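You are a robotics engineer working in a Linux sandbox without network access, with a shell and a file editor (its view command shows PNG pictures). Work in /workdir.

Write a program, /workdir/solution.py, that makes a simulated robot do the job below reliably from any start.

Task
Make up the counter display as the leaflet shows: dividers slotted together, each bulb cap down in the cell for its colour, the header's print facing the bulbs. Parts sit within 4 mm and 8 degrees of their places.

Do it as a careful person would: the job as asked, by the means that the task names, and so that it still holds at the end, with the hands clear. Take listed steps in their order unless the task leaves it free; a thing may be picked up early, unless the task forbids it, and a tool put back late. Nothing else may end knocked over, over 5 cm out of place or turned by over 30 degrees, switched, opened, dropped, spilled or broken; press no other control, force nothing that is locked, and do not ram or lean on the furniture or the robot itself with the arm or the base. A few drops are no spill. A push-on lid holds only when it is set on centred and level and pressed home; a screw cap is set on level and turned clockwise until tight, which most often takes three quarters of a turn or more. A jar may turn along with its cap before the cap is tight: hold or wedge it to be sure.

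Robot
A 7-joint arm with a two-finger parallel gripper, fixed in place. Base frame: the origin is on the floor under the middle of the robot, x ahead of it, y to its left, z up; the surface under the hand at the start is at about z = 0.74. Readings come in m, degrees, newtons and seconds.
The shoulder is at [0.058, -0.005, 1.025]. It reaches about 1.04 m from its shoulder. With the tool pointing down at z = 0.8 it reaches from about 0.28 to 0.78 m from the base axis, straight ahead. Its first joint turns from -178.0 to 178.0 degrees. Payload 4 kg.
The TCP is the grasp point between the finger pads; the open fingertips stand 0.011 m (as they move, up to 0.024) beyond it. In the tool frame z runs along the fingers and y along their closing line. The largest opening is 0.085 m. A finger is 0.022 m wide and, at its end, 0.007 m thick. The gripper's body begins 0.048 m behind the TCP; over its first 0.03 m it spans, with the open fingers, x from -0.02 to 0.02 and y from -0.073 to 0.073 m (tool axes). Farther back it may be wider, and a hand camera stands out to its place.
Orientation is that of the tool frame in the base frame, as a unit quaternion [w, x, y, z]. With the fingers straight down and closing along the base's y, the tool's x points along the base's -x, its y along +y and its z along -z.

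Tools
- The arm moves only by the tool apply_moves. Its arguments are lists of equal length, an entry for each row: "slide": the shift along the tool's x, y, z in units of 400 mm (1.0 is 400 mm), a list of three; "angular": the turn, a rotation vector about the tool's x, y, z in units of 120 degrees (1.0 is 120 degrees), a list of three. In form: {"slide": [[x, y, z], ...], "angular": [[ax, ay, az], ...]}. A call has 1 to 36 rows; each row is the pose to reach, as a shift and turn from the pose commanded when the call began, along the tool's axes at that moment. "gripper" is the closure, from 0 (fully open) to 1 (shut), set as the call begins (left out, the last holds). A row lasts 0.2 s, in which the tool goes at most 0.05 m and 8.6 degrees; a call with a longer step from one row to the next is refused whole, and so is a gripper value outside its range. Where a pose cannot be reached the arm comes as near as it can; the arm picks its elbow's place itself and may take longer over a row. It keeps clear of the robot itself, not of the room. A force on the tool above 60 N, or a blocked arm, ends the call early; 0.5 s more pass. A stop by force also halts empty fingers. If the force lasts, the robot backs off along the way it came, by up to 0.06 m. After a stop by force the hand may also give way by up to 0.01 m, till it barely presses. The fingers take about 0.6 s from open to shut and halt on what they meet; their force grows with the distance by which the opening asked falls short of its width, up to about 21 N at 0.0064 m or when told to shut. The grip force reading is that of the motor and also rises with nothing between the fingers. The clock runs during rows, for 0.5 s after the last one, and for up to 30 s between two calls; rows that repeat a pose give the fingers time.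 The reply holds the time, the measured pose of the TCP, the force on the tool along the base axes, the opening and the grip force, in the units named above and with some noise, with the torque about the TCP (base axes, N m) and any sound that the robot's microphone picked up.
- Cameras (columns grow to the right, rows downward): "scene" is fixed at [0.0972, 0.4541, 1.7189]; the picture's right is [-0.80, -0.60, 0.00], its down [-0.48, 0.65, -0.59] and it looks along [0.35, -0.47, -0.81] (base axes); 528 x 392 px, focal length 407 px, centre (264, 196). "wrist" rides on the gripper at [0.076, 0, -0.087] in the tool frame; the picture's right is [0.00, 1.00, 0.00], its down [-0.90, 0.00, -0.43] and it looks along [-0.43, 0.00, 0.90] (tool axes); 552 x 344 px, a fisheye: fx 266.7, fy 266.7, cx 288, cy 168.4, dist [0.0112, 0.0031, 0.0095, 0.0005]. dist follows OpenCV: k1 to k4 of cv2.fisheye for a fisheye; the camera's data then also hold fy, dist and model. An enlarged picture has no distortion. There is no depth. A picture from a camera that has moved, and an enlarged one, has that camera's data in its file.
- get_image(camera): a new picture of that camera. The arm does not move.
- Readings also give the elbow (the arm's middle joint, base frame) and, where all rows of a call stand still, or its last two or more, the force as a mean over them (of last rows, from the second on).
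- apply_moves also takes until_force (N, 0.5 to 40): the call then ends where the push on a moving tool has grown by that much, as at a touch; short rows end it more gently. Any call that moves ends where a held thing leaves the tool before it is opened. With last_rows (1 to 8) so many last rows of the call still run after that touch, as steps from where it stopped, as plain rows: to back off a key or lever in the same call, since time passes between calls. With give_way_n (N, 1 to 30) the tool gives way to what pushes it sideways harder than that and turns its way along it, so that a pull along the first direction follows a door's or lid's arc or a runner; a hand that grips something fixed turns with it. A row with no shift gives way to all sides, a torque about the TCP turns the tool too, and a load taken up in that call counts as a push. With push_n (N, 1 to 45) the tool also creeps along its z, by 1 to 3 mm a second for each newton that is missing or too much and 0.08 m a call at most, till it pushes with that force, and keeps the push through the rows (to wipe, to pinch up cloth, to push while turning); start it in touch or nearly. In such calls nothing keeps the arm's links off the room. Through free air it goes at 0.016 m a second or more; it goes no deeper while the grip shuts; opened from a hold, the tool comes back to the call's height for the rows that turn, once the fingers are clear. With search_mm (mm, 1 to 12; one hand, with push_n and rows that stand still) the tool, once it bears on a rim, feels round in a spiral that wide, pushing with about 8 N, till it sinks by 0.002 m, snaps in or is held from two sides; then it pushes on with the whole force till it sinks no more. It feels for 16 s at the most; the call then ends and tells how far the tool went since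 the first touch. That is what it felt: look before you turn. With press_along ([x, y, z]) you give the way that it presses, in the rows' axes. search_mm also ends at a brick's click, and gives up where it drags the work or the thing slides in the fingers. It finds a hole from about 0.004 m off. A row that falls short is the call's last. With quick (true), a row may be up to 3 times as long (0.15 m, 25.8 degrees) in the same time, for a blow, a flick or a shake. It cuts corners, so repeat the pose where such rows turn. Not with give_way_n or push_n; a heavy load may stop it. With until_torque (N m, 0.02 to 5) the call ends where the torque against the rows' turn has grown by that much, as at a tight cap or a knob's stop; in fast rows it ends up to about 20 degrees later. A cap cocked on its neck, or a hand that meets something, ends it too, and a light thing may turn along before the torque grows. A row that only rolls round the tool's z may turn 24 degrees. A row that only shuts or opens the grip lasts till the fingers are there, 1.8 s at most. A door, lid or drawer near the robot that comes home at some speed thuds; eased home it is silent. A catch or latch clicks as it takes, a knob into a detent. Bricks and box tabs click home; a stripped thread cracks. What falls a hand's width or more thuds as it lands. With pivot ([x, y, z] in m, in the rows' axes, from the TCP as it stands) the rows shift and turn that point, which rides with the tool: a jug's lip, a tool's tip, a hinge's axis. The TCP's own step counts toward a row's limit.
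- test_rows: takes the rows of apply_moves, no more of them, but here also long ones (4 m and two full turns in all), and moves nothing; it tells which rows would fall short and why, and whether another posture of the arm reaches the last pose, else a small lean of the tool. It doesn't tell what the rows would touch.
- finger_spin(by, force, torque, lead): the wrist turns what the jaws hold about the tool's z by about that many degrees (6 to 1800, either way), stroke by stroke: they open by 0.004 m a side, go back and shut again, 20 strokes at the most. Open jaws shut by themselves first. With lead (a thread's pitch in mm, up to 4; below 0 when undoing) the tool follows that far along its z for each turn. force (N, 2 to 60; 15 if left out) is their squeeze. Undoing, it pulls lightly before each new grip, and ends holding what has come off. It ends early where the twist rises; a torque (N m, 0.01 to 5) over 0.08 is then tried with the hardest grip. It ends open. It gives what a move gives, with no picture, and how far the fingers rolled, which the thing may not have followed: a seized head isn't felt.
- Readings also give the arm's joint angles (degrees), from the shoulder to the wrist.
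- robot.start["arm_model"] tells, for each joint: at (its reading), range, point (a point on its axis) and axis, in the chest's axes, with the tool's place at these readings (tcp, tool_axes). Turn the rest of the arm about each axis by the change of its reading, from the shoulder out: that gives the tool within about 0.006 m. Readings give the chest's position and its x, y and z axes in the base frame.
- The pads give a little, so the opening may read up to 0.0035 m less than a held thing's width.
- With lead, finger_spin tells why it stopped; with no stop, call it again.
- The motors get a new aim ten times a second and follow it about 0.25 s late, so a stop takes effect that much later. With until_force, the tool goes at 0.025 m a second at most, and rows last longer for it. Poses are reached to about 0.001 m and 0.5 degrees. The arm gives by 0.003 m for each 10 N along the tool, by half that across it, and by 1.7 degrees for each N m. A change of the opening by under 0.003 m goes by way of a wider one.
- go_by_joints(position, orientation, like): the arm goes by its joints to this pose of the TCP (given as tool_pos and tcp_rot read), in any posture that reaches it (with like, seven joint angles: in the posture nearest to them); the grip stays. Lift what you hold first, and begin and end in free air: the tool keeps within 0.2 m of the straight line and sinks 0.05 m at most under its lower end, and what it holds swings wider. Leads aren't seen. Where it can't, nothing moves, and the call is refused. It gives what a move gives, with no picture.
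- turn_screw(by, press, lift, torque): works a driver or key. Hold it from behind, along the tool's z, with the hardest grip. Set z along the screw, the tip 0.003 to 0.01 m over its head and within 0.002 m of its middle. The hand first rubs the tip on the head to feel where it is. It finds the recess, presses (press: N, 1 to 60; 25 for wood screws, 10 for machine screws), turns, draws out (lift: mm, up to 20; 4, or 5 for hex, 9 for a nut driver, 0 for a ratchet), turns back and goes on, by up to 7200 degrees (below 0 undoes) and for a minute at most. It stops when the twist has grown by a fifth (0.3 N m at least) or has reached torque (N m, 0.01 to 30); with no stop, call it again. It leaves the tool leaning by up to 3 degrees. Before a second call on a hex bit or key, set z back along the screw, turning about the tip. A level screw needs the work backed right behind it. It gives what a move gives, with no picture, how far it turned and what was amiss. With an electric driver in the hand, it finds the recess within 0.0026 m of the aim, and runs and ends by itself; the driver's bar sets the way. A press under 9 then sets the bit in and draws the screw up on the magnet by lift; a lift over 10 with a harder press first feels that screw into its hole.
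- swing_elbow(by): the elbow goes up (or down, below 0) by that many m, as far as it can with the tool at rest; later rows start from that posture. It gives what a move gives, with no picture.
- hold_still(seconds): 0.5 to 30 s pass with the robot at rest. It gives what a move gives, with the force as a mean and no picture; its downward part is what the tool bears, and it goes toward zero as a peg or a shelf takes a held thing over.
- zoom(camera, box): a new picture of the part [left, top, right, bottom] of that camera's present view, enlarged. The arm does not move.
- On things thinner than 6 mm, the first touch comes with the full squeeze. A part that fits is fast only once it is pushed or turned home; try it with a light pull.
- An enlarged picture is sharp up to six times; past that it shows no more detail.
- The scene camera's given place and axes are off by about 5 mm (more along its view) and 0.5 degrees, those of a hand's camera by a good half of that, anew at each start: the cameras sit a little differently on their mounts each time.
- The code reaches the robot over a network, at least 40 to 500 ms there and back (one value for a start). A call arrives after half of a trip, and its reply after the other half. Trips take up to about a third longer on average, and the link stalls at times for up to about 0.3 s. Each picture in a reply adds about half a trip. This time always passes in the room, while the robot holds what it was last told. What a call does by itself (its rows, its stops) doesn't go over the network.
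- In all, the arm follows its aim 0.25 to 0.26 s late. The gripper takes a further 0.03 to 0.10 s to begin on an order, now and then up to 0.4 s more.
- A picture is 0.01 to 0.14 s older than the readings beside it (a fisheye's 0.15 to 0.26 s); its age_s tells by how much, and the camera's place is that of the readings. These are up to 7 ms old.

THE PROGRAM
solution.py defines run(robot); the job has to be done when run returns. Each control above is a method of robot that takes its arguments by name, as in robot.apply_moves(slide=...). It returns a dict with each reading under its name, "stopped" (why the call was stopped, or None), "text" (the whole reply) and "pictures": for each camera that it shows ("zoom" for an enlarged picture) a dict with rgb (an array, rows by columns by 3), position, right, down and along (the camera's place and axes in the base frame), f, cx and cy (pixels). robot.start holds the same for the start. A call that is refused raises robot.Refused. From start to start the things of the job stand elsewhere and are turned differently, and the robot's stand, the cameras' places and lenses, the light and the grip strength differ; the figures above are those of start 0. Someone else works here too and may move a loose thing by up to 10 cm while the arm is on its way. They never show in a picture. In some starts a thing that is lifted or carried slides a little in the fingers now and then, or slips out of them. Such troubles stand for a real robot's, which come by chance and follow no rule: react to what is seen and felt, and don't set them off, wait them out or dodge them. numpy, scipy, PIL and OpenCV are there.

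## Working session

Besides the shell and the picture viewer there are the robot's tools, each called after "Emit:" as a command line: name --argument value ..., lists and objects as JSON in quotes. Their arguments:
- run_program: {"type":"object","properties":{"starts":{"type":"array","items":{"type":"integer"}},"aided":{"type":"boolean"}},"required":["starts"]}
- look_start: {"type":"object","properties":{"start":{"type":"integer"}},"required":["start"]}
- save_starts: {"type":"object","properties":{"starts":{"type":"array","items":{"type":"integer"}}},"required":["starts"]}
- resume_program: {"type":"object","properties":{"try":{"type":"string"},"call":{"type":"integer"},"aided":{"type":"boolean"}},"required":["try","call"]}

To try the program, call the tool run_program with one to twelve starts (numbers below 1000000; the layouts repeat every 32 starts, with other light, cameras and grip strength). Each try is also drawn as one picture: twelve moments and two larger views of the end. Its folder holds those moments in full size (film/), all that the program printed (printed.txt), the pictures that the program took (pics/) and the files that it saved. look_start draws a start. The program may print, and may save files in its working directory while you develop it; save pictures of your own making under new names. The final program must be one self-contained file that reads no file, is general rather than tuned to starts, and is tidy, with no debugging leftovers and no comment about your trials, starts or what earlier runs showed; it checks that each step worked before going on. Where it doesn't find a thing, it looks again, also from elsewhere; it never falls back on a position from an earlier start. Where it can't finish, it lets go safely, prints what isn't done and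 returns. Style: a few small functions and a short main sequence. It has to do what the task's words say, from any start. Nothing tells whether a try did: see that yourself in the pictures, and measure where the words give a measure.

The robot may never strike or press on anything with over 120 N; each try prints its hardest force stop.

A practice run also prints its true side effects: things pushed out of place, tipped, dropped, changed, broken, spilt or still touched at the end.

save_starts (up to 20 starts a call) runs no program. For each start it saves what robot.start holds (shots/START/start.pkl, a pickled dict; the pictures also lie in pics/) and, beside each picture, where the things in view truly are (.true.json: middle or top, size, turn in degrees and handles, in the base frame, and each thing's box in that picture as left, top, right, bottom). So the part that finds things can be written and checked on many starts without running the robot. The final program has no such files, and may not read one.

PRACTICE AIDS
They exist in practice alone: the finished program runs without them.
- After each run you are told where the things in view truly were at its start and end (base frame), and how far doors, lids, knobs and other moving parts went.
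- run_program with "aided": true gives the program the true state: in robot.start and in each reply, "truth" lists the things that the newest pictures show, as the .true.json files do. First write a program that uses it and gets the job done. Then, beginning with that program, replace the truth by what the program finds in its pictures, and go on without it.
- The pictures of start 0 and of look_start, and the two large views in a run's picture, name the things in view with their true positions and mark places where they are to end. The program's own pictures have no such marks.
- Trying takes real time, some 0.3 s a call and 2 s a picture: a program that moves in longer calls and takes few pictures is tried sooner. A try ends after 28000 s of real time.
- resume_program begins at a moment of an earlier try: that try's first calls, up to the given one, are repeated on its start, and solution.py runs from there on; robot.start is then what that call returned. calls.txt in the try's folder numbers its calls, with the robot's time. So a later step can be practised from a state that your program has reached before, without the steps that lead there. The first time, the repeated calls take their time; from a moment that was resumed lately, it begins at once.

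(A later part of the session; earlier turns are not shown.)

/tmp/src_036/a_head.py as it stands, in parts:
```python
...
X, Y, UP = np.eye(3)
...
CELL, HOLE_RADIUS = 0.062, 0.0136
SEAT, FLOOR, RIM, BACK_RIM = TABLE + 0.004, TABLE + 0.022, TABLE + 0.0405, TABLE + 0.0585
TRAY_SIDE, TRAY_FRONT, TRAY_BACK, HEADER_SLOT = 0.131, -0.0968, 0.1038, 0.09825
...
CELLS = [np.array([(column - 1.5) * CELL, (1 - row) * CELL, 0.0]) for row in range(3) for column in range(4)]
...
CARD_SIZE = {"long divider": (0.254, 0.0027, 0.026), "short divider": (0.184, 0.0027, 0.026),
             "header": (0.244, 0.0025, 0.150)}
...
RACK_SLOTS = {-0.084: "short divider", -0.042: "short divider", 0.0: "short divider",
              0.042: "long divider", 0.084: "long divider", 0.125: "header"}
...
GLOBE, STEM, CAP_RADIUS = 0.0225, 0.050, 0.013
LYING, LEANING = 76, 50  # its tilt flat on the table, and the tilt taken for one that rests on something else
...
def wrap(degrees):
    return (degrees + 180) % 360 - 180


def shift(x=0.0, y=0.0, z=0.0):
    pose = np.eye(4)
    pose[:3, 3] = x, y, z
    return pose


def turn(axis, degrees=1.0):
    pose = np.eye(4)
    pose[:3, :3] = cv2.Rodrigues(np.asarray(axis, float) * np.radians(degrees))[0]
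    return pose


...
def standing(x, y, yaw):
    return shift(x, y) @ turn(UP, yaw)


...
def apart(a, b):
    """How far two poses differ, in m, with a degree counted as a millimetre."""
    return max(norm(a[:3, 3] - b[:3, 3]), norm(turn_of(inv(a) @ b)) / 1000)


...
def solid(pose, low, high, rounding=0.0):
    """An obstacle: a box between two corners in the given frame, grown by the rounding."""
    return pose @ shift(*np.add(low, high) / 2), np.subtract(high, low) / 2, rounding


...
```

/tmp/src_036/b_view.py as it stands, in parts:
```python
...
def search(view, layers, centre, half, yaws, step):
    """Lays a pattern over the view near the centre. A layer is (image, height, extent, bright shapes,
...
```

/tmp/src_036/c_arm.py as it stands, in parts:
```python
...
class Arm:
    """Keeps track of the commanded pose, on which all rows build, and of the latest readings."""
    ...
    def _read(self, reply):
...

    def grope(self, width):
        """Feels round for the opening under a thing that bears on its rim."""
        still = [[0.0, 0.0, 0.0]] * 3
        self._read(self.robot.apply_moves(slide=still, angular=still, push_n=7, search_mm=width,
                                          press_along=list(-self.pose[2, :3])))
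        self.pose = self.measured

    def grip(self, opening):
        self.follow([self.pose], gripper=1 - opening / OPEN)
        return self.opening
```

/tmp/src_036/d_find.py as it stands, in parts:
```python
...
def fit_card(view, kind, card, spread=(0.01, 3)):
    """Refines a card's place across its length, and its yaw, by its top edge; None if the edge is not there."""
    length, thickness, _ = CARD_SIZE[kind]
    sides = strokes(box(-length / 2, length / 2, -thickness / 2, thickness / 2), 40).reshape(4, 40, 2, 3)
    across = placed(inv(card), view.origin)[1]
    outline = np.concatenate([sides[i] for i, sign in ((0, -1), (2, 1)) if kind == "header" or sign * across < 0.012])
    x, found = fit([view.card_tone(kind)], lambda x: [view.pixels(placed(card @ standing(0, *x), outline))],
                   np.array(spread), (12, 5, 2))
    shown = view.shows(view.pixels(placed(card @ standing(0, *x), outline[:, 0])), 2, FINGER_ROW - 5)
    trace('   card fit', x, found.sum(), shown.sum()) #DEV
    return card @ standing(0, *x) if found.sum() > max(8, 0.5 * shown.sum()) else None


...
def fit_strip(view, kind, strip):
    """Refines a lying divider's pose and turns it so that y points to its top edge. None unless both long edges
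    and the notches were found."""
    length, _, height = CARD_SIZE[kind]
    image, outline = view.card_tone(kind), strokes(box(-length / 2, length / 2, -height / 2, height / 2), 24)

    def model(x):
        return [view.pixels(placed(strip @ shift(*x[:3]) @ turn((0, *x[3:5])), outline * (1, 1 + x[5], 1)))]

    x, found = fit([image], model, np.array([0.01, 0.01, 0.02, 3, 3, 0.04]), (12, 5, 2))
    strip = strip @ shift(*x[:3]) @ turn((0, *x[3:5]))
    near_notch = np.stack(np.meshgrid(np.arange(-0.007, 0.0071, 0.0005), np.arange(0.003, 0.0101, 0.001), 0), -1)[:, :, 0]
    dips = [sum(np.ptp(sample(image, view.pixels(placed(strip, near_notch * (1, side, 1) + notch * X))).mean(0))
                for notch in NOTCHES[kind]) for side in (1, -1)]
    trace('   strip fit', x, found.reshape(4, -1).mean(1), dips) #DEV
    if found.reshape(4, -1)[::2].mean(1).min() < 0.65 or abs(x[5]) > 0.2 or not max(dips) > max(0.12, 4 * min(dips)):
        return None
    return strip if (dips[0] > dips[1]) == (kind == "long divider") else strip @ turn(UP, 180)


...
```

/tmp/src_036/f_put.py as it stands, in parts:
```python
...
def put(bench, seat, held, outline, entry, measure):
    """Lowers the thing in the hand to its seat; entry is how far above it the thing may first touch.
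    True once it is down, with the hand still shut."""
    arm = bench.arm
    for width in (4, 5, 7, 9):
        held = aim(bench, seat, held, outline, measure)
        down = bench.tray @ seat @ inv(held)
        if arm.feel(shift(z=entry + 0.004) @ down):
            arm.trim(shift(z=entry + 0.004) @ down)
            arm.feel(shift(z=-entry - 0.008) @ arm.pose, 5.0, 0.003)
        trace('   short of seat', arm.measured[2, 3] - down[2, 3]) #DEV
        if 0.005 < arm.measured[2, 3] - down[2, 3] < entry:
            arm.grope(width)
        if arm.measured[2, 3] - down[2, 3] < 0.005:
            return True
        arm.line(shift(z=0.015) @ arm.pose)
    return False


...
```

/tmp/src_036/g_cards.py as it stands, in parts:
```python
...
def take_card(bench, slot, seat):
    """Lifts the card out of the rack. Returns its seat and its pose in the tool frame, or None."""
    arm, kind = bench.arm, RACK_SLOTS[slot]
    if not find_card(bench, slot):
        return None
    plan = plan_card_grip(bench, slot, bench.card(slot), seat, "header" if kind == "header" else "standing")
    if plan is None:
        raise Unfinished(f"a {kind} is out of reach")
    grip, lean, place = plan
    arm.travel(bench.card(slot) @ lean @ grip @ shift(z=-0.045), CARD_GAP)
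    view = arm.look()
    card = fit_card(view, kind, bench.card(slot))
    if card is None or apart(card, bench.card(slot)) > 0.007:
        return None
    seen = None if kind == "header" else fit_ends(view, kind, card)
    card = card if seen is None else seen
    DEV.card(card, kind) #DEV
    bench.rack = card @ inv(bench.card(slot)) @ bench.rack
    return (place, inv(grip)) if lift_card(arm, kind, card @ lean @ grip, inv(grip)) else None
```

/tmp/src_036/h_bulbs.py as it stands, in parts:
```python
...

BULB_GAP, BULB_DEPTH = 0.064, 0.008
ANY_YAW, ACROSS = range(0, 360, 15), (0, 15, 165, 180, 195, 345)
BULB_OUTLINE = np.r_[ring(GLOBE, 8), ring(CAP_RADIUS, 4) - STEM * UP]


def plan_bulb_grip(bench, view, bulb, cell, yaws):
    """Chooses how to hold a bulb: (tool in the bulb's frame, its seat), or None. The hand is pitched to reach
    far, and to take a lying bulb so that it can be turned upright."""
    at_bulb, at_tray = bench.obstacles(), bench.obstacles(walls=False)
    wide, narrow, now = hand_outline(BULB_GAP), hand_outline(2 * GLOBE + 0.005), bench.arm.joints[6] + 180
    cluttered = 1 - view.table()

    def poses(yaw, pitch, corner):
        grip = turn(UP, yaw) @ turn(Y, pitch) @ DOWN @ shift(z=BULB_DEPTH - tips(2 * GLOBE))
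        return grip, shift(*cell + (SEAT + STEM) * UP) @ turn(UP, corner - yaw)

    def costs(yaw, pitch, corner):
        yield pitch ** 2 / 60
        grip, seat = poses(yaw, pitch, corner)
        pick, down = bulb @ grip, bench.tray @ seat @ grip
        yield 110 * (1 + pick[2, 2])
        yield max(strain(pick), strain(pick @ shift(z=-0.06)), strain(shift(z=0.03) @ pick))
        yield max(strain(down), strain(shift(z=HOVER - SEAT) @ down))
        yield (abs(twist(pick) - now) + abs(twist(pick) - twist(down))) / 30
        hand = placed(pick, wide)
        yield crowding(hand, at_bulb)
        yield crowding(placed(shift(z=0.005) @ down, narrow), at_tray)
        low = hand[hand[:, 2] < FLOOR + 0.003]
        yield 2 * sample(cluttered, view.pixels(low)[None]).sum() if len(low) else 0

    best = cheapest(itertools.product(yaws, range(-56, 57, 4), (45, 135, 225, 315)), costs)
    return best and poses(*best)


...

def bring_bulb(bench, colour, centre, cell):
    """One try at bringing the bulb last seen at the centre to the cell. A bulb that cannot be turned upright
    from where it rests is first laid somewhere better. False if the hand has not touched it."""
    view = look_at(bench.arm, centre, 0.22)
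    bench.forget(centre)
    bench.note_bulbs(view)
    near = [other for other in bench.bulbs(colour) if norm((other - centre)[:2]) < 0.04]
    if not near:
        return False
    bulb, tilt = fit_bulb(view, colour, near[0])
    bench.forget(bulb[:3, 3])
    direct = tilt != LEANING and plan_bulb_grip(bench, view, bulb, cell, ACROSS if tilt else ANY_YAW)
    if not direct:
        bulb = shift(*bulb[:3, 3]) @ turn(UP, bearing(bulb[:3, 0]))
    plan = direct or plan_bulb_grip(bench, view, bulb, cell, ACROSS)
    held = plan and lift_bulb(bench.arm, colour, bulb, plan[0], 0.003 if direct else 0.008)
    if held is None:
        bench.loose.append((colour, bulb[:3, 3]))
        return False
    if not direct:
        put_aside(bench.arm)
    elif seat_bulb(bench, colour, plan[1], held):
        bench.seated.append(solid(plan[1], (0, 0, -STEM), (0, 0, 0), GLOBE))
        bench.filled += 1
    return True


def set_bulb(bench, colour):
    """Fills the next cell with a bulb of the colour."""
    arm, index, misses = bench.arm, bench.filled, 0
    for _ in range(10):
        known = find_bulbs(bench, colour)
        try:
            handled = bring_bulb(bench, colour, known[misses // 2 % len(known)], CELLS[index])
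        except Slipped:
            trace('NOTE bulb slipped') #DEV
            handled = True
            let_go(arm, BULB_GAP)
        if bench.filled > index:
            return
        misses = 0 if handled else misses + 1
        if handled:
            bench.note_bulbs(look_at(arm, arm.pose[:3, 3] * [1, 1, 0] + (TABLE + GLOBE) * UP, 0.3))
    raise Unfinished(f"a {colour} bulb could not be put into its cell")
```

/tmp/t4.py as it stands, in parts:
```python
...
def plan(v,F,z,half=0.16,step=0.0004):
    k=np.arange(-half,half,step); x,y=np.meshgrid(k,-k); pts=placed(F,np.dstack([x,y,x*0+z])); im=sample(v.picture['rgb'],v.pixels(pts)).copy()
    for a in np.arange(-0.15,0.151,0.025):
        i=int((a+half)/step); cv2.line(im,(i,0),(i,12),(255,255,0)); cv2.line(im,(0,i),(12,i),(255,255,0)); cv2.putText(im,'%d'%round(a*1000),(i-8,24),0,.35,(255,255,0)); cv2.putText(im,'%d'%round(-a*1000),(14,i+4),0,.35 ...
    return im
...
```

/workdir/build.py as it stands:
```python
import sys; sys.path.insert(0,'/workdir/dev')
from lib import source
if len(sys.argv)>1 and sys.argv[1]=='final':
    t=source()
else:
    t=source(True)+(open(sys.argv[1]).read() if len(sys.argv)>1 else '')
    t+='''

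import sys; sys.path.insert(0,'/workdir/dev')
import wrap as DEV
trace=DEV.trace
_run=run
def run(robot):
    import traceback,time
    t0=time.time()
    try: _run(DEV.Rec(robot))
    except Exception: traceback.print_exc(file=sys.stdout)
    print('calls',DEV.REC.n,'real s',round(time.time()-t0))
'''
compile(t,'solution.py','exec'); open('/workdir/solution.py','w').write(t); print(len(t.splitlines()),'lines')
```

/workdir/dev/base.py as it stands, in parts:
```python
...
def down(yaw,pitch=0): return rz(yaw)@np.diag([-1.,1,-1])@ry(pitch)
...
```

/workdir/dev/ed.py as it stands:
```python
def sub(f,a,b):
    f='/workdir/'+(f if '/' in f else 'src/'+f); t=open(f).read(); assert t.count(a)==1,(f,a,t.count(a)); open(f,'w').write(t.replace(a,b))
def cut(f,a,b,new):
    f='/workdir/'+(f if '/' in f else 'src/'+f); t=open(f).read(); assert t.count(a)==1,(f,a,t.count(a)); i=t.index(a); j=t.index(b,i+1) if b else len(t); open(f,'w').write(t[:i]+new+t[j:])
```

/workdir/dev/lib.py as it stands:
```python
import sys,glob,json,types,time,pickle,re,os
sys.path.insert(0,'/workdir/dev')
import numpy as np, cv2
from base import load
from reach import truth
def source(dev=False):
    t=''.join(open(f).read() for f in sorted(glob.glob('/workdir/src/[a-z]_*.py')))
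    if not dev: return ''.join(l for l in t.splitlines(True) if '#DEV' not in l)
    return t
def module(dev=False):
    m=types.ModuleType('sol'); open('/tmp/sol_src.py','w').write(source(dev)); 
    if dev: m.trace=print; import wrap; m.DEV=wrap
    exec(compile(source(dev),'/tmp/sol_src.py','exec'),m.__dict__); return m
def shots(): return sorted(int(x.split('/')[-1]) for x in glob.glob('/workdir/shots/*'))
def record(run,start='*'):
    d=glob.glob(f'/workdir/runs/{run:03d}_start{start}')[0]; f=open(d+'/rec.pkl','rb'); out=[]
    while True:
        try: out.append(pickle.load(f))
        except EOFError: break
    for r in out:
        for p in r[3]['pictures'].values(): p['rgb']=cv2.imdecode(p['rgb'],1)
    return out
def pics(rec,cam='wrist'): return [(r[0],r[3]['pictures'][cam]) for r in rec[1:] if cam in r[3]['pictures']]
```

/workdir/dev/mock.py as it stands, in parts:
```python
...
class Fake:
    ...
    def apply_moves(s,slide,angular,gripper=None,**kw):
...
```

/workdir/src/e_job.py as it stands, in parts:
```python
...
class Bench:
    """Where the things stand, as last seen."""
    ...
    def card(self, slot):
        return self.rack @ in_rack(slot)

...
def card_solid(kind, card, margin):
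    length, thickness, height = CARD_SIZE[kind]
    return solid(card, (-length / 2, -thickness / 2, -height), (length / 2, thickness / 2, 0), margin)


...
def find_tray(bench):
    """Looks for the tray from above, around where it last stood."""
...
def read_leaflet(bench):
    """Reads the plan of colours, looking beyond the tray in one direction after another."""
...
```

```bash
cd /workdir; python - <<'E'
import sys; sys.path.insert(0,'/workdir/dev')
from ed import *
cut('c_arm.py','    def grope(self, width):','    def grip(','''    def press(self, **options):
        """Pushes down lightly for a moment; with search_mm it also feels round for an opening."""
        still = [[0.0, 0.0, 0.0]] * 6
        self._read(self.robot.apply_moves(slide=still, angular=still, push_n=7, press_along=list(-self.pose[2, :3]),
                                          **options))
        self.pose = self.measured

''')
sub('f_put.py','''        if 0.005 < arm.measured[2, 3] - down[2, 3] < entry:
            arm.grope(width)
''','''        for options in ({}, {"search_mm": width}):
            if 0.005 < arm.measured[2, 3] - down[2, 3] < entry:
                arm.press(**options)
                trace('NOTE pressed', len(options), round((arm.measured[2, 3] - down[2, 3]) * 1000)) #DEV
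''')
sub('d_find.py','''    if found.reshape(4, -1)[::2].mean(1).min() < 0.65 or abs(x[5]) > 0.2 or not max(dips) > max(0.12, 4 * min(dips)):
        return None
''','''    edges = found.reshape(4, -1)[::2].mean(1)
    if not (edges.min() > 0.65 and -0.5 < x[5] < 0.2 and max(dips) > max(0.12, 4 * min(dips))):
        return None
''')
sub('d_find.py','''    """Refines a lying divider's pose and turns it so that y points to its top edge. None unless both long edges
    and the notches were found."""''','''    """Refines a lying divider's pose and turns it so that y points to its top edge. One that leans on something
    looks narrower. None unless both long edges and the notches were found."""''')
sub('d_find.py',"max(8, 0.5 * shown.sum())","max(8, 0.42 * shown.sum())")
sub('g_cards.py',"apart(card, bench.card(slot)) > 0.007","apart(card, bench.card(slot)) > 0.01")
sub('h_bulbs.py','''BULB_GAP, BULB_DEPTH = 0.064, 0.008
ANY_YAW, ACROSS = range(0, 360, 15), (0, 15, 165, 180, 195, 345)
''','''BULB_GAP, DEEP, SHALLOW = 0.064, 0.008, -0.003  # the opening, and how far the fingertips go past the globe's middle
ANY_YAW = range(0, 360, 15)
ACROSS, ASKEW = ([yaw for yaw in ANY_YAW if abs(wrap(2 * yaw)) <= 2 * limit] for limit in (15, 45))
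''')
sub('h_bulbs.py',"def plan_bulb_grip(bench, view, bulb, cell, yaws):","def plan_bulb_grip(bench, view, bulb, cell, yaws, depth=DEEP):")
sub('h_bulbs.py',"shift(z=BULB_DEPTH - tips","shift(z=depth - tips")
sub('h_bulbs.py','''def bring_bulb(bench, colour, centre, cell):
    """One try at bringing the bulb last seen at the centre to the cell. A bulb that cannot be turned upright
    from where it rests is first laid somewhere better. False if the hand has not touched it."""''','''def bring_bulb(bench, colour, centre, cell, second_try):
    """One try at bringing the bulb last seen at the centre to the cell. A bulb that cannot be turned upright
    from where it rests is first laid somewhere better. False if the hand has not lifted it."""''')
sub('h_bulbs.py','''    direct = tilt != LEANING and plan_bulb_grip(bench, view, bulb, cell, ACROSS if tilt else ANY_YAW)
''','''    awkward = tilt == LEANING or (tilt == LYING and second_try)
    direct = not awkward and plan_bulb_grip(bench, view, bulb, cell, ACROSS if tilt else ANY_YAW)
''')
sub('h_bulbs.py',"plan = direct or plan_bulb_grip(bench, view, bulb, cell, ACROSS)","plan = direct or plan_bulb_grip(bench, view, bulb, cell, *((ASKEW, SHALLOW) if tilt == LYING else (ACROSS, DEEP)))")
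sub('h_bulbs.py',"CELLS[index])\n","CELLS[index], misses % 2)\n")
E
cat > dev/resume.py <<'E'
"""resume.py run start cards_done bulbs_done [steps] -> dev/x_resume.py"""
import sys,re
run,s,cards,bulbs=map(int,sys.argv[1:5]); steps=int(sys.argv[5]) if len(sys.argv)>5 else 99
L=open(f'/workdir/runs/{run:03d}_start{s}/log.txt').read()
t=re.search(r'TRAY \[(.*?)\] (\S+) \[(.*?)\]',L); r=re.findall(r'RACK \S+ \S+ \[(.*?)\] (\S+)',L)[-1]; c=lambda x:','.join(x.split())
open('/workdir/dev/x_resume.py','w').write(f'''

def run(robot):
    bench = Bench(Arm(robot)); arm = bench.arm
    arm.mount = np.array([{c(t[3])}]); bench.tray = standing({c(t[1])}, {t[2]}); bench.rack = standing({c(r[0])}, {r[1]})
    top = FLOOR + CARD_SIZE["long divider"][2]
    jobs = [(slot, shift(0, y, top)) for slot, y in ((0.042, CELL / 2), (0.084, -CELL / 2))]
    jobs += [(slot, shift(x, 0, top) @ turn(UP, 90)) for slot, x in ((0.0, -CELL), (-0.042, 0), (-0.084, CELL))]
    for slot, seat in jobs[:{cards}]:
        bench.slots.remove(slot); bench.seated.append(card_solid(RACK_SLOTS[slot], seat, 0.0))
    bench.filled = {bulbs}
    for cell in CELLS[:{bulbs}]:
        bench.seated.append(solid(shift(*cell + (SEAT + STEM) * UP), (0, 0, -STEM), (0, 0, 0), GLOBE))
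    read_leaflet(bench); find_tray(bench)
    steps = [functools.partial(set_card, bench, *j) for j in jobs[{cards}:]] + [functools.partial(set_bulb, bench, c) for c in bench.plan[{bulbs}:]]
    steps.append(functools.partial(set_card, bench, max(RACK_SLOTS), shift(0, HEADER_SLOT, SEAT + CARD_SIZE["header"][2])))
    try:
        for step in steps[:{steps}]: step()
    except Unfinished as e:
        print('UNFINISHED', e)
''')
E
python dev/resume.py 38 65 4 0 1; python build.py dev/x_resume.py; head -3 runs/038_start65/calls.txt; sed -n 88,92p runs/038_start65/calls.txt | cut -c1-150
```

```text
1479 lines
1 3.8 s apply_moves
2 4.0 s get_image
3 7.8 s apply_moves
88 188.9 s apply_moves
89 190.1 s apply_moves
90 191.8 s apply_moves
91 195.4 s apply_moves
92 195.7 s get_image
```

Emit:
resume_program --try "038_start65" --call 90 --aided true

```text
start 65: the program ran to its end; ended at 302 s after 52 calls; force stops 0; side effects: none; picture: runs/040_start65/film.png
truly, at the start (base frame, m): display tray middle [0.584, -0.193, 0.769], turned -137.0 degrees; long divider middle [0.819, -0.028, 0.761], turned -126.0 degrees; long divider middle [0.853, -0.052, 0.761], turned -126.0 degrees; short divider middle [0.716, 0.045, 0.761], turned -126.0 degrees; short divider middle [0.75, 0.021, 0.761], turned -126.0 degrees; short divider middle [0.784, -0.003, 0.761], turned -126.0 degrees; header card middle [0.885, -0.075, 0.823], turned -126.0 degrees; yellow party bulb middle [0.357, -0.594, 0.759], turned -121.0 degrees; blue party bulb middle [0.586, -0.584, 0.776], turned 75.0 degrees; green party bulb middle [0.228, -0.3, 0.776], turned 5.0 degrees; red party bulb middle [0.442, -0.388, 0.78], turned -135.0 degrees; blue party bulb middle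 [0.538, -0.439, 0.776], turned -121.0 degrees; green party bulb middle [0.126, -0.406, 0.776], turned -52.0 degrees; red party bulb middle [0.406, -0.487, 0.776], turned -164.0 degrees; yellow party bulb middle [0.359, -0.16, 0.776], turned -160.0 degrees; green party bulb middle [0.159, -0.504, 0.776], turned 48.0 degrees
truly, at the end (base frame, m): display tray middle [0.583, -0.192, 0.769], turned -137.0 degrees; long divider middle [0.601, -0.212, 0.775], turned -137.0 degrees; long divider middle [0.559, -0.167, 0.775], turned -137.0 degrees; short divider middle [0.535, -0.232, 0.775], turned 133.0 degrees; short divider middle [0.581, -0.189, 0.775], turned 133.0 degrees; short divider middle [0.626, -0.147, 0.775], turned -47.0 degrees; header card middle [0.885, -0.075, 0.823], turned -125.0 degrees; yellow party bulb middle [0.357, -0.594, 0.759], turned -121.0 degrees; blue party bulb middle [0.586, -0.584, 0.776], turned 75.0 degrees; green party bulb middle [0.228, -0.3, 0.776], turned 5.0 degrees; red party bulb middle [0.442, -0.388, 0.78], turned -135.0 degrees; blue party bulb middle [0.538, -0.439, 0.776], turned -121.0 degrees; green party bulb middle [0.126, -0.406, 0.776], turned -52.0 degrees; red party bulb middle [0.406, -0.487, 0.776], turned -164.0 degrees; yellow party bulb middle [0.359, -0.16, 0.776], turned -160.0 degrees; green party bulb middle [0.159, -0.504, 0.776], turned 48.0 degrees
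calls 52 real s 71
```

```bash
cd /workdir; python dev/ev.py 40; python dev/resume.py 38 72 5 9; python build.py dev/x_resume.py
```

```text
040_start65 (1 puts): #16 strip 0.87 [0.729 0.034 0.757] top toward -35 slope 0.2; #20 edge grip off [ 0.0005 -0.0006  0.0015]; #24 slid divider [ -0.2   0.7 -17.4] tilt 179; #25 flipped; #30 strip 0.83 [ 0.544 -0.195  0.791] top toward -144 slope 0.5
1479 lines
```

Emit:
resume_program --try "038_start72" --call 276 --aided true

```text
start 72: the program ran to its end; ended at 756 s after 103 calls; force stops 0; side effects: none; picture: runs/041_start72/film.png
truly, at the start (base frame, m): display tray middle [0.546, 0.126, 0.769], turned -85.0 degrees; long divider middle [0.51, 0.446, 0.761], turned -107.0 degrees; long divider middle [0.55, 0.434, 0.761], turned -107.0 degrees; short divider middle [0.389, 0.484, 0.761], turned -107.0 degrees; short divider middle [0.429, 0.471, 0.761], turned -107.0 degrees; short divider middle [0.469, 0.459, 0.761], turned -107.0 degrees; header card middle [0.587, 0.422, 0.823], turned -107.0 degrees; yellow party bulb middle [0.693, -0.361, 0.776], turned -152.0 degrees; blue party bulb middle [0.345, -0.284, 0.776], turned 8.0 degrees; green party bulb middle [0.775, -0.226, 0.776], turned 68.0 degrees; red party bulb middle [0.658, -0.063, 0.776], turned -10.0 degrees; blue party bulb middle [0.509, -0.413, 0.776], turned 179.0 degrees; green party bulb middle [0.374, -0.163, 0.776], turned 10.0 degrees; red party bulb middle [0.525, -0.112, 0.78], turned -90.0 degrees; yellow party bulb middle [0.378, -0.082, 0.776], turned -39.0 degrees; green party bulb middle [0.686, -0.156, 0.776], turned 32.0 degrees
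truly, at the end (base frame, m): display tray middle [0.55, 0.113, 0.769], turned -87.0 degrees; long divider middle [0.578, 0.116, 0.775], turned -87.0 degrees; long divider middle [0.516, 0.111, 0.775], turned -87.0 degrees; short divider middle [0.55, 0.052, 0.775], turned -176.0 degrees; short divider middle [0.547, 0.114, 0.775], turned -176.0 degrees; short divider middle [0.543, 0.173, 0.785], turned 180.0 degrees; header card middle [0.646, 0.121, 0.819], turned -87.0 degrees; yellow party bulb middle [0.75, -0.352, 0.759], turned -90.0 degrees; blue party bulb middle [0.651, -0.096, 0.759], turned 75.0 degrees; green party bulb middle [0.775, -0.226, 0.776], turned 68.0 degrees; red party bulb middle [0.697, -0.073, 0.759], turned 1.0 degrees; blue party bulb middle [0.483, 0.141, 0.78], turned -42.0 degrees; green party bulb middle [0.603, 0.21, 0.78], turned 75.0 degrees; red party bulb middle [0.49, 0.016, 0.78], turned -87.0 degrees; yellow party bulb middle [0.378, -0.082, 0.776], turned -39.0 degrees; green party bulb middle [0.487, 0.079, 0.78], turned 65.0 degrees
calls 103 real s 162
```

```bash
cd /workdir && ls && wc -l src/*.py && cat build.py && python dev/ev.py 41 | sed -e 's/#[0-9]* short 1[012]; //g' | cut -c1-1500
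```

```text
build.py
dev
lg.sh
mont.py
pics
runs
shots
solution.py
src
start0
v
  139 src/a_head.py
  139 src/b_view.py
  195 src/c_arm.py
  224 src/d_find.py
  176 src/e_job.py
   69 src/f_put.py
  127 src/g_cards.py
  120 src/h_bulbs.py
  141 src/h_stray.py
   82 src/i_seat.py
   35 src/z_main.py
 1447 total
import sys; sys.path.insert(0,'/workdir/dev')
from lib import source
if len(sys.argv)>1 and sys.argv[1]=='final':
    t=source()
else:
    t=source(True)+(open(sys.argv[1]).read() if len(sys.argv)>1 else '')
    t+='''

import sys; sys.path.insert(0,'/workdir/dev')
import wrap as DEV
trace=DEV.trace
_run=run
def run(robot):
    import traceback,time
    t0=time.time()
    try: _run(DEV.Rec(robot))
    except Exception: traceback.print_exc(file=sys.stdout)
    print('calls',DEV.REC.n,'real s',round(time.time()-t0))
'''
compile(t,'solution.py','exec'); open('/workdir/solution.py','w').write(t); print(len(t.splitlines()),'lines')
041_start72 (4 puts): #10 lying bulb at [ 0.458 -0.406  0.762] cap toward -13; #70 slid header [-3.   0.1  0.7] tilt 0; #103 header print 0.7096095 True
```

```bash
cd /workdir && cat src/a_head.py src/b_view.py src/c_arm.py
```

```text
"""Makes up the counter display: the dividers, the bulbs by the leaflet's plan, then the header card."""
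import contextlib
import functools
import heapq
import itertools

import cv2
import numpy as np
from numpy.linalg import inv, norm
from scipy.optimize import least_squares
from scipy.spatial.transform import Rotation

X, Y, UP = np.eye(3)
TABLE = 0.74

# The tray's frame lies under the middle of its cells: x along the rows, y toward the header's slot.
CELL, HOLE_RADIUS = 0.062, 0.0136
SEAT, FLOOR, RIM, BACK_RIM = TABLE + 0.004, TABLE + 0.022, TABLE + 0.0405, TABLE + 0.0585
TRAY_SIDE, TRAY_FRONT, TRAY_BACK, HEADER_SLOT = 0.131, -0.0968, 0.1038, 0.09825
TRAY_PARTS = [(-TRAY_SIDE, TRAY_SIDE, TRAY_FRONT, TRAY_BACK, FLOOR), (-TRAY_SIDE, TRAY_SIDE, TRAY_FRONT, -0.093, RIM),
              (-TRAY_SIDE, -0.124, TRAY_FRONT, TRAY_BACK, RIM), (0.124, TRAY_SIDE, TRAY_FRONT, TRAY_BACK, RIM),
              (-TRAY_SIDE, TRAY_SIDE, 0.093, TRAY_BACK, RIM), (-TRAY_SIDE, TRAY_SIDE, 0.1, TRAY_BACK, BACK_RIM)]
CELLS = [np.array([(column - 1.5) * CELL, (1 - row) * CELL, 0.0]) for row in range(3) for column in range(4)]

# A card's frame lies in the middle of its top edge, x along it. Sizes are length, thickness, height.
CARD_SIZE = {"long divider": (0.254, 0.0027, 0.026), "short divider": (0.184, 0.0027, 0.026),
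             "header": (0.244, 0.0025, 0.150)}
NOTCHES = {"long divider": (-CELL, 0, CELL), "short divider": (-CELL / 2, CELL / 2)}  # in the top, in the bottom edge
RACK_FOOT, RACK_TOP, CHAMFER = TABLE + 0.008, TABLE + 0.018, 0.0015
RACK_SLOTS = {-0.084: "short divider", -0.042: "short divider", 0.0: "short divider",
              0.042: "long divider", 0.084: "long divider", 0.125: "header"}

# A bulb's frame lies in the middle of its globe, z away from the cap.
GLOBE, STEM, CAP_RADIUS = 0.0225, 0.050, 0.013
LYING, LEANING = 76, 50  # its tilt flat on the table, and the tilt taken for one that rests on something else
HUES = {"red": (4, 16), "yellow": (54, 13), "green": (112, 26), "blue": (216, 16)}
CONTRASTS = {"red": (1, -1, 0), "yellow": (1, 0, -1), "green": (0, 1, -1.45), "blue": (0, -1, 1)}

# The leaflet's frame lies under the middle of its plan "from above", x to the reader's right.
PLAN_PITCH, PLAN_HEIGHT, LEAFLET_LEAN = 0.0211, TABLE + 0.0435, 30


class Unfinished(Exception):
    """A step could not be done."""


class Slipped(Exception):
    """The thing in the hand has left it."""


# ---------------------------------------------------------------- geometry

def unit(v):
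    return v / np.maximum(norm(v, axis=-1, keepdims=True), 1e-12)


def bearing(v):
    return np.degrees(np.arctan2(v[1], v[0]))


def wrap(degrees):
    return (degrees + 180) % 360 - 180


def shift(x=0.0, y=0.0, z=0.0):
    pose = np.eye(4)
    pose[:3, 3] = x, y, z
    return pose


def turn(axis, degrees=1.0):
    pose = np.eye(4)
    pose[:3, :3] = cv2.Rodrigues(np.asarray(axis, float) * np.radians(degrees))[0]
    return pose


def turn_of(pose):
    return Rotation.from_matrix(pose[:3, :3]).as_rotvec(degrees=True)


def standing(x, y, yaw):
    return shift(x, y) @ turn(UP, yaw)


def placed(pose, points):
    return np.asarray(points, float) @ pose[:3, :3].T + pose[:3, 3]


def between(a, b, share):
    step = inv(a) @ b
    return a @ shift(*step[:3, 3] * share) @ turn(turn_of(step), share)


def apart(a, b):
    """How far two poses differ, in m, with a degree counted as a millimetre."""
    return max(norm(a[:3, 3] - b[:3, 3]), norm(turn_of(inv(a) @ b)) / 1000)


def box(x0, x1, y0, y1, z=0.0):
    return np.array([[x0, y0, z], [x1, y0, z], [x1, y1, z], [x0, y1, z]])


def ring(radius, count):
    angles = np.arange(count) * 2 * np.pi / count
    return radius * np.c_[np.cos(angles), np.sin(angles), np.zeros(count)]


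def strokes(corners, count):
    """Short strokes (pairs of points) spread along each side of a polygon."""
    shares = (np.arange(count)[:, None, None] + np.array([[0.5], [0.6]])) / count
    return np.concatenate([a + shares * (b - a) for a, b in zip(corners, np.roll(corners, -1, 0))])


def solid(pose, low, high, rounding=0.0):
    """An obstacle: a box between two corners in the given frame, grown by the rounding."""
    return pose @ shift(*np.add(low, high) / 2), np.subtract(high, low) / 2, rounding


def clearance(points, solids):
    least, columns = np.inf, np.vstack([points.T, np.ones(len(points))])
    for pose, half, rounding in solids:
        beyond = np.abs(inv(pose)[:3] @ columns) - half[:, None]
        depth = beyond.max(0).min()
        if depth - rounding < least:
            least = min(least, (depth if depth < 0 else norm(beyond.clip(0), axis=0).min()) - rounding)
    return least


def cheapest(options, costs):
    """The option that costs least, or None. costs(*option) yields its costs, the quickly known ones first."""
    queue = [(0.0, i, option, costs(*option)) for i, option in enumerate(options)]
    while queue[0][0] < np.inf:
        total, i, option, rest = queue[0]
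        cost = next(rest, None)
        if cost is None:
            trace('GRIP', option, total) #DEV
            return option
        heapq.heapreplace(queue, (total + cost, i, option, rest))
    return None


# ---------------------------------------------------------------- pictures

def sample(image, pixels):
    return cv2.remap(image, pixels.astype(np.float32), None, cv2.INTER_LINEAR, borderMode=cv2.BORDER_REPLICATE)


class View:
    """A picture with its camera. The mount is the camera's shift and turn in its own axes."""

    def __init__(self, picture, mount=np.zeros(6)):
        self.picture = picture
        self.rgb = cv2.GaussianBlur(picture["rgb"].astype(np.float32) / 255, (0, 0), 0.7)
        self.hsv = cv2.split(cv2.cvtColor(self.rgb, cv2.COLOR_RGB2HSV))
        self.centre = np.array([picture["cx"], picture["cy"]]) - 0.5
        self.remount(mount)

    def remount(self, mount):
        axes = np.array([self.picture[key] for key in ("right", "down", "along")], float)
        self.origin = self.picture["position"] + mount[:3] @ axes
        self.axes = turn(mount[3:])[:3, :3] @ axes
        return self

    def _bend(self, angle):
        return 1 + sum(k * angle ** (2 * i + 2) for i, k in enumerate(self.picture["dist"]))

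    def pixels(self, points):
        local = (points - self.origin) @ self.axes.T
        if self.picture.get("model") == "fisheye":
            angle = np.arctan2(np.hypot(local[..., :1], local[..., 1:2]), local[..., 2:])
            flat = unit(local[..., :2]) * angle * self._bend(angle)
        else:
            flat = local[..., :2] / np.maximum(local[..., 2:], 1e-3)
        return flat * self.picture["f"] + self.centre

    def rays(self, pixels):
        flat = (np.asarray(pixels, float) - self.centre) / self.picture["f"]
        if self.picture.get("model") != "fisheye":
            return unit(np.concatenate([flat, np.ones_like(flat[..., :1])], -1)) @ self.axes
        bent = angle = norm(flat, axis=-1, keepdims=True)
        for _ in range(6):
            angle = bent / self._bend(angle)
        return np.concatenate([unit(flat) * np.sin(angle), np.cos(angle)], -1) @ self.axes

    def at_height(self, pixels, z):
        rays = self.rays(pixels)
        return self.origin + rays * (z - self.origin[2]) / np.minimum(rays[..., 2:], -1e-3)

    def shows(self, pixels, margin=2, rows=None):
        return ((pixels >= margin) & (pixels < (self.rgb.shape[1] - margin, rows or len(self.rgb) - margin))).all(-1)

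    def from_above(self, image, centre, half, z, step):
        """The image as a square map of the plane at height z, with the place of each map pixel."""
        ticks = np.arange(-round(half / step), round(half / step) + 1) * step
        x, y = np.meshgrid(centre[0] + ticks, centre[1] + ticks)
        places = np.dstack([x, y, np.full_like(x, z)])
        pixels = self.pixels(places)
        return sample(image, pixels) * self.shows(pixels, 0), places

    def tinted(self, hue, width, saturation=0.25, value=0.2):
        h, s, v = self.hsv
        return ((np.abs(wrap(h - hue)) < width) & (s > saturation) & (v > value)).astype(np.float32)

    def table(self):
        return self.tinted(160, 14, 0.25, 0.1)

    def pale(self):
        grey = self.rgb.min(2)
        return np.minimum(grey / np.percentile(grey, 99), 1.0).astype(np.float32)

    def uncovered(self):
        """One where nothing of a bulb, a divider or the hand is near, else not a number."""
        covered = sum(self.tinted(*hue, 0.4, 0.45) for hue in HUES.values()) + self.tinted(35, 13, 0.35)
        covered[FINGER_ROW - 10:] += self.hsv[2][FINGER_ROW - 10:] < 0.25
        return np.where(cv2.dilate(covered, np.ones((3, 3))) > 0, np.nan, 1).astype(np.float32)

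    def card_tone(self, kind):
        """An image in which the edge of such a card is bright."""
        image = self.rgb @ np.float32((1, 0, 0) if kind == "header" else (1, 0, -1))
        image[FINGER_ROW:] = np.nan
        return image

    def tan(self, least=0.0):
        return np.clip(6 * (self.rgb[..., 0] - self.rgb[..., 2] - least), 0, 1) * self.tinted(35, 13, 0.15)


def search(view, layers, centre, half, yaws, step):
    """Lays a pattern over the view near the centre. A layer is (image, height, extent, bright shapes,
    dark shapes). Returns the best fitting separate poses as (contrast, pose), the best first."""
    size = round(0.19 / step)
    maps = [view.from_above(image, centre, half + size * step, z, step) for image, z, *_ in layers]
    scores = []
    for yaw in yaws:
        score = 0
        for (plan, _), (_, _, extent, bright, dark) in zip(maps, layers):
            pattern = np.zeros((2 * size + 1, 2 * size + 1), np.float32)
            for sign, shape in [(-1, extent)] + [(1, s) for s in bright] + [(-1, s) for s in dark]:
                corners = placed(turn(UP, yaw), shape)[:, :2] / step + size
                cv2.fillPoly(pattern, [np.round(corners * 16).astype(np.int32)], sign, shift=4)
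            pattern = (pattern > 0) / (pattern > 0).sum() - (pattern < 0) / (pattern < 0).sum()
            score = score + cv2.matchTemplate(plan, pattern.astype(np.float32), cv2.TM_CCORR) / len(layers)
        scores.append(score)
    best, which = np.max(scores, 0), np.argmax(scores, 0)
    places = maps[0][1][size:-size, size:-size]
    found = []
    while len(found) < 3 and best.max() > 0:
        at = np.unravel_index(best.argmax(), best.shape)
        found.append((best[at], standing(*places[at][:2], yaws[which[at]])))
        best[norm(places - places[at], axis=-1) < 0.15] = 0
    return found


def find_edges(image, marks, reach):
    """For strokes in pixels, the nearby edges that are bright on their left: places, normals, whether found."""
    normals = unit(marks[:, 1] - marks[:, 0])[:, ::-1] * [1, -1]
    offsets = np.arange(-reach - 1, reach + 1.01, 0.25)
    profiles = sample(image, marks[:, None, 0] + offsets[:, None] * normals[:, None])
    slopes, offsets = np.nan_to_num(profiles[:, 8:] - profiles[:, :-8]), offsets[4:-4]
    steepest, peaks = slopes.max(1, keepdims=True), offsets[slopes.argmax(1)]
    weights = np.maximum(slopes - 0.6 * steepest, 1e-9) * (np.abs(offsets - peaks[:, None]) < 1.6)
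    places = marks[:, 0] + normals * (weights @ offsets / weights.sum(1))[:, None]
    inside = ((places > 1.5) & (places < np.array(image.shape[::-1]) - 2.5)).all(1)
    return places, normals, inside & (steepest[:, 0] > 0.04) & (np.abs(peaks) < reach)


def fit(images, model, spread, reaches=(6, 3, 2)):
    """Fits an outline to the images' edges. model(x) gives its strokes in each image; x starts at zero and
    is expected within the spread. Returns x and, for each stroke, whether it lies on an edge."""
    x = np.zeros(len(spread))
    for reach in reaches:
        edges = [find_edges(image, marks, reach) for image, marks in zip(images, model(x * spread))]
        places, normals, found = (np.concatenate(part) for part in zip(*edges))

        def misses(x):
            return ((np.concatenate(model(x * spread))[:, 0] - places) * normals).sum(1) * found

        x = least_squares(lambda x: np.r_[misses(x), 0.3 * x], x, loss="cauchy", f_scale=reach / 4, max_nfev=12).x
    return x * spread, found & (np.abs(misses(x)) < 1.0)


# ---------------------------------------------------------------- the arm

SHOULDER, UPPER_ARM, FOREARM, HAND = np.array([0.06, 0.0, 1.025]), 0.4208, 0.3143, 0.3096
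DOWN = turn(Y, 180)
OPEN, CRUISE = 0.085, TABLE + 0.23
HOVER = TABLE + 0.088  # a carried thing waits with its lowest point at this height
CAMERA, CAMERA_LEAN, SIGHT = np.array([0.0762, 0.0, -0.0865]), 25.5, unit(np.array([-0.2, 0.0, 1.0]))
FINGER_ROW = 205  # the hand's pictures are free of the fingers above this row


def tips(opening):
    """How far the fingertips stand beyond the TCP."""
    return np.sqrt(0.0575 ** 2 - (opening / 2 - 0.0057) ** 2) - 0.033


def hand_outline(opening):
    """Points on the gripper, the wrist and the cameras, in the tool frame."""
    end, side = tips(opening), opening / 2
    heights = [-0.24, -0.11, -0.088, -0.064, end - 0.050, end - 0.037, end - 0.033, end]
    depths = [0.042, 0.042, 0.036, 0.020, 0.018, 0.013, 0.011, 0.011]
    widths = [0.042, 0.042, 0.060, 0.064 + side / 5, side + 0.032, side + 0.018, side + 0.007, side + 0.007]
    sections = [box(-0.007, 0.007, -side - y, side + y, end - z) for y in (0.01, 0.013) for z in (0.013, 0.025)]
    sections += [box(0.058, 0.102, -0.024, 0.024, z) for z in (-0.08, -0.10, -0.12)]
    sections += [box(-0.058, 0.0, -0.025, 0.025, z) for z in (-0.09, -0.125)]
    sections += [box(0.0, 0.078, -0.047, 0.047, z) for z in (-0.14, -0.17)]
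    for z in np.r_[heights, np.arange(-0.22, end, 0.012)]:
        x, y = np.interp(z, heights, depths), np.interp(z, heights, widths)
        sections.append(box(-x, x, -y, y, z))
    return np.concatenate(sections + [strokes(section, 4)[:, 0] for section in sections])


def twist(pose):
    """The last joint's turn from its stop (0 to 360) with the elbow up, or None if the pose is out of reach."""
    wrist = pose[:3, 3] - HAND * pose[:3, 2] - SHOULDER
    span = norm(wrist)
    if not 0.27 < span < 0.726:
        return None
    along = (UPPER_ARM ** 2 - FOREARM ** 2 + span ** 2) / (2 * span)
    elbow = along * unit(wrist) + np.sqrt(UPPER_ARM ** 2 - along ** 2) * unit(UP - wrist * wrist[2] / span ** 2)
    forearm = unit(wrist - elbow) @ pose[:3, :3]
    return bearing(-forearm) % 360 if -0.40 < forearm[2] < 0.985 else None


def strain(pose):
    """A cost for being near the last joint's stop; infinite out of reach."""
    angle = twist(pose)
    return np.inf if angle is None else 3 * max(0.0, 18 - abs(wrap(angle)))


def polar(pose, angle):
    """The pose as azimuth, radius, height, yaw and lean; the yaw is counted on for the given twist."""
    offset, z = pose[:3, 3] - SHOULDER, pose[:3, 2]
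    lean = unit(np.cross(z, UP)) * np.degrees(np.arccos(np.clip(-z[2], -1, 1)))
    yaw, azimuth = bearing((turn(-lean) @ pose @ DOWN)[:3, 0]), bearing(offset)
    return np.array([azimuth, norm(offset[:2]), pose[2, 3], azimuth + angle + wrap(yaw - azimuth - angle), *lean])


def from_polar(azimuth, radius, height, yaw, *lean):
    x, y, _ = SHOULDER + radius * turn(UP, azimuth)[:3, 0]
    return shift(x, y, height) @ turn(lean) @ turn(UP, yaw) @ DOWN


def viewpoint(target, distance, angle, slant=0):
    """A tool pose with about the given twist and outward lean whose camera sees the target past the fingers."""
    for lean in sorted(range(-30, 70, 5), key=lambda lean: abs(lean - slant)):
        pose = (shift(*target) @ turn(UP, bearing(target - SHOULDER)) @ turn(Y, -lean) @ turn(UP, angle) @ DOWN
                @ shift(*-(CAMERA + distance * SIGHT)))
        if twist(pose) is not None:
            return pose
    raise Unfinished("a place to be looked at is out of reach")


class Arm:
    """Keeps track of the commanded pose, on which all rows build, and of the latest readings."""

    def __init__(self, robot):
        self.robot, self.mount, self.bias = robot, np.zeros(6), np.zeros(3)
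        self.keep_off, self.load = [], np.zeros((0, 3))
        self._read(robot.start)
        self.pose = self.measured

    def _read(self, reply):
        self.measured = shift(*reply["tool_pos"] + self.bias)
        self.measured[:3, :3] = Rotation.from_quat(np.roll(reply["tcp_rot"], -1)).as_matrix()
        self.opening, self.joints = reply["gripper_width"], reply["joint angles"]
        self.force, self.torque = np.array(reply["force"]), np.array(reply["torque"])
        if len(self.load) and (self.opening < 0.0012 or "left the tool" in (reply["stopped"] or "")):
            self.pose, self.load = self.measured, self.load[:0]
            raise Slipped("a thing slipped out of the fingers")
        return reply

    def look(self):
        """A picture from the hand, with the tool's pose at that moment."""
        view = View(self.robot.get_image(camera="wrist")["pictures"]["wrist"], self.mount)
        camera = shift(*view.picture["position"])
        camera[:3, :3] = np.transpose([view.picture[key] for key in ("right", "down", "along")])
        view.tool = camera @ inv(shift(*CAMERA) @ turn(Y, -CAMERA_LEAN) @ turn(UP, 90))
        self.bias += 0.2 * (view.tool - self.measured)[:3, 3].clip(-0.001, 0.001)
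        self.pose, self.measured = between(self.pose, view.tool, 0.6), view.tool
        return view

    def follow(self, path, **options):
        """Runs through the poses, one a row. False if the arm stopped short."""
        while path:
            steps = itertools.takewhile(lambda step: norm(turn_of(step)) < 135, inv(self.pose) @ path[:36])
            slides, turns = zip(*[(list(step[:3, 3] / 0.4), list(turn_of(step) / 120)) for step in steps])
            reply = self._read(self.robot.apply_moves(slide=list(slides), angular=list(turns), **options))
            self.pose, path = path[len(slides) - 1], path[len(slides):]
            if reply["stopped"] or apart(self.pose, self.measured) > 0.008:
                self.pose = self.measured
                return False
        return True

    def glide(self, way, pace=0.046, **options):
        """Follows a finely given way from the present pose at an even pace, easing in and out."""
        way = [self.pose] + way
        steps = [inv(a) @ b for a, b in zip(way, way[1:])]
        effort = np.cumsum([0] + [max(norm(s[:3, 3]) / pace, norm(turn_of(s)) / 7.8, 1e-6) for s in steps])
        rows = np.r_[0.5, np.ones(int(effort[-1])), 0.5, 0.1, 0.0]
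        marks = np.interp(np.cumsum(rows) / rows.sum() * effort[-1], effort, np.arange(len(way)))
        before = np.minimum(marks.astype(int), len(way) - 2)
        return self.follow([between(way[i], way[i + 1], mark - i) for i, mark in zip(before, marks)], **options)

    def line(self, goal, pace=0.03, **options):
        return self.glide([goal], pace, **options)

    def feel(self, goal, force=4.0, step=0.005):
        """Goes slowly in a straight line. False if it met something on the way."""
        count = int(apart(self.pose, goal) / step) + 1
        return self.follow([between(self.pose, goal, (i + 1) / count) for i in range(count)], until_force=force)

    def tangled(self):
        """Whether the shoulder or the wrist is flipped over, so that its joints would soon meet their stops."""
        swivel = wrap(self.joints[0] - bearing(self.pose[:3, 3] - SHOULDER))
        return abs(swivel) > 90 or abs(self.joints[4]) > 110 or self.joints[5] < -20

    def untangle(self):
        """Brings the arm back to its usual posture, high up and near the base."""
        self.line(shift(z=max(0.01, CRUISE - self.pose[2, 3])) @ self.pose)
        azimuth, _, _, yaw, *_ = polar(self.pose, 180)
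        for radius, height in ((0.45, 1.08), (0.48, 1.05), (0.51, 1.02), (0.42, 1.1)):
            pose = from_polar(azimuth, radius, height, yaw, 0, 0, 0)
            self.line(shift(*(pose - self.pose)[:3, 3]) @ self.pose)
            with contextlib.suppress(self.robot.Refused):
                self._read(self.robot.go_by_joints(
                    position=list(pose[:3, 3]), orientation=list(np.roll(Rotation.from_matrix(pose[:3, :3]).as_quat(), 1)),
                    like=[azimuth, 20, 0, 80, 0, 80, twist(pose) - 180]))
                self.pose = self.measured
                return

    def travel(self, goal, opening=None):
        """Goes up, round the base and down to the goal. Where the way is blocked or out of reach, the arm
        draws in and the hand leans less."""
        if self.tangled():
            trace('NOTE untangle', self.joints) #DEV
            self.untangle()
        start, end = polar(self.pose, self.joints[6] + 180), polar(goal, twist(goal) or 180)
        outline = np.r_[hand_outline(self.opening), self.load]
        height = max(min(start[2], end[2]), CRUISE, HOVER + 0.02 + outline[:, 2].max())
        corners = [start, end]
        if max(norm((goal - self.pose)[:2, 3]) / 0.03, abs(end[3] - start[3]) / 15, norm((end - start)[4:]) / 10) > 1:
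            corners[1:1] = [np.r_[c[:2], max(c[2], height), c[3:]] for c in corners]
        way = []
        for a, b in zip(corners, corners[1:]):
            for place in np.linspace(a, b, 21)[1:]:
                while place[1] > 0.45 and (twist(from_polar(*place)) is None or
                                           clearance(placed(from_polar(*place), outline), self.keep_off) < 0.012):
                    place[1] -= 0.004
                while norm(place[4:]) > 10 and twist(from_polar(*place)) is None:
                    place[4:] *= 0.9
                way.append(from_polar(*place))
        return self.glide(way + [goal], **({} if opening is None else {"gripper": 1 - opening / OPEN}))

    def trim(self, goal, point=None):
        """Shifts sideways until a point of the tool frame, else the load's foot, is where the goal would have it."""
        if point is None:
            heights = placed(goal, self.load)[:, 2]
            point = self.load[heights < heights.min() + 0.002].mean(0)
        for _ in range(2):
            x, y, _ = placed(goal, point) - placed(self.measured, point)
            if np.hypot(x, y) > 0.0007:
                self.follow([shift(0.8 * x, 0.8 * y) @ self.pose] * 2)

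    def press(self, **options):
        """Pushes down lightly for a moment; with search_mm it also feels round for an opening."""
        still = [[0.0, 0.0, 0.0]] * 6
        self._read(self.robot.apply_moves(slide=still, angular=still, push_n=7, press_along=list(-self.pose[2, :3]),
                                          **options))
        self.pose = self.measured

    def grip(self, opening):
        self.follow([self.pose], gripper=1 - opening / OPEN)
        return self.opening
```

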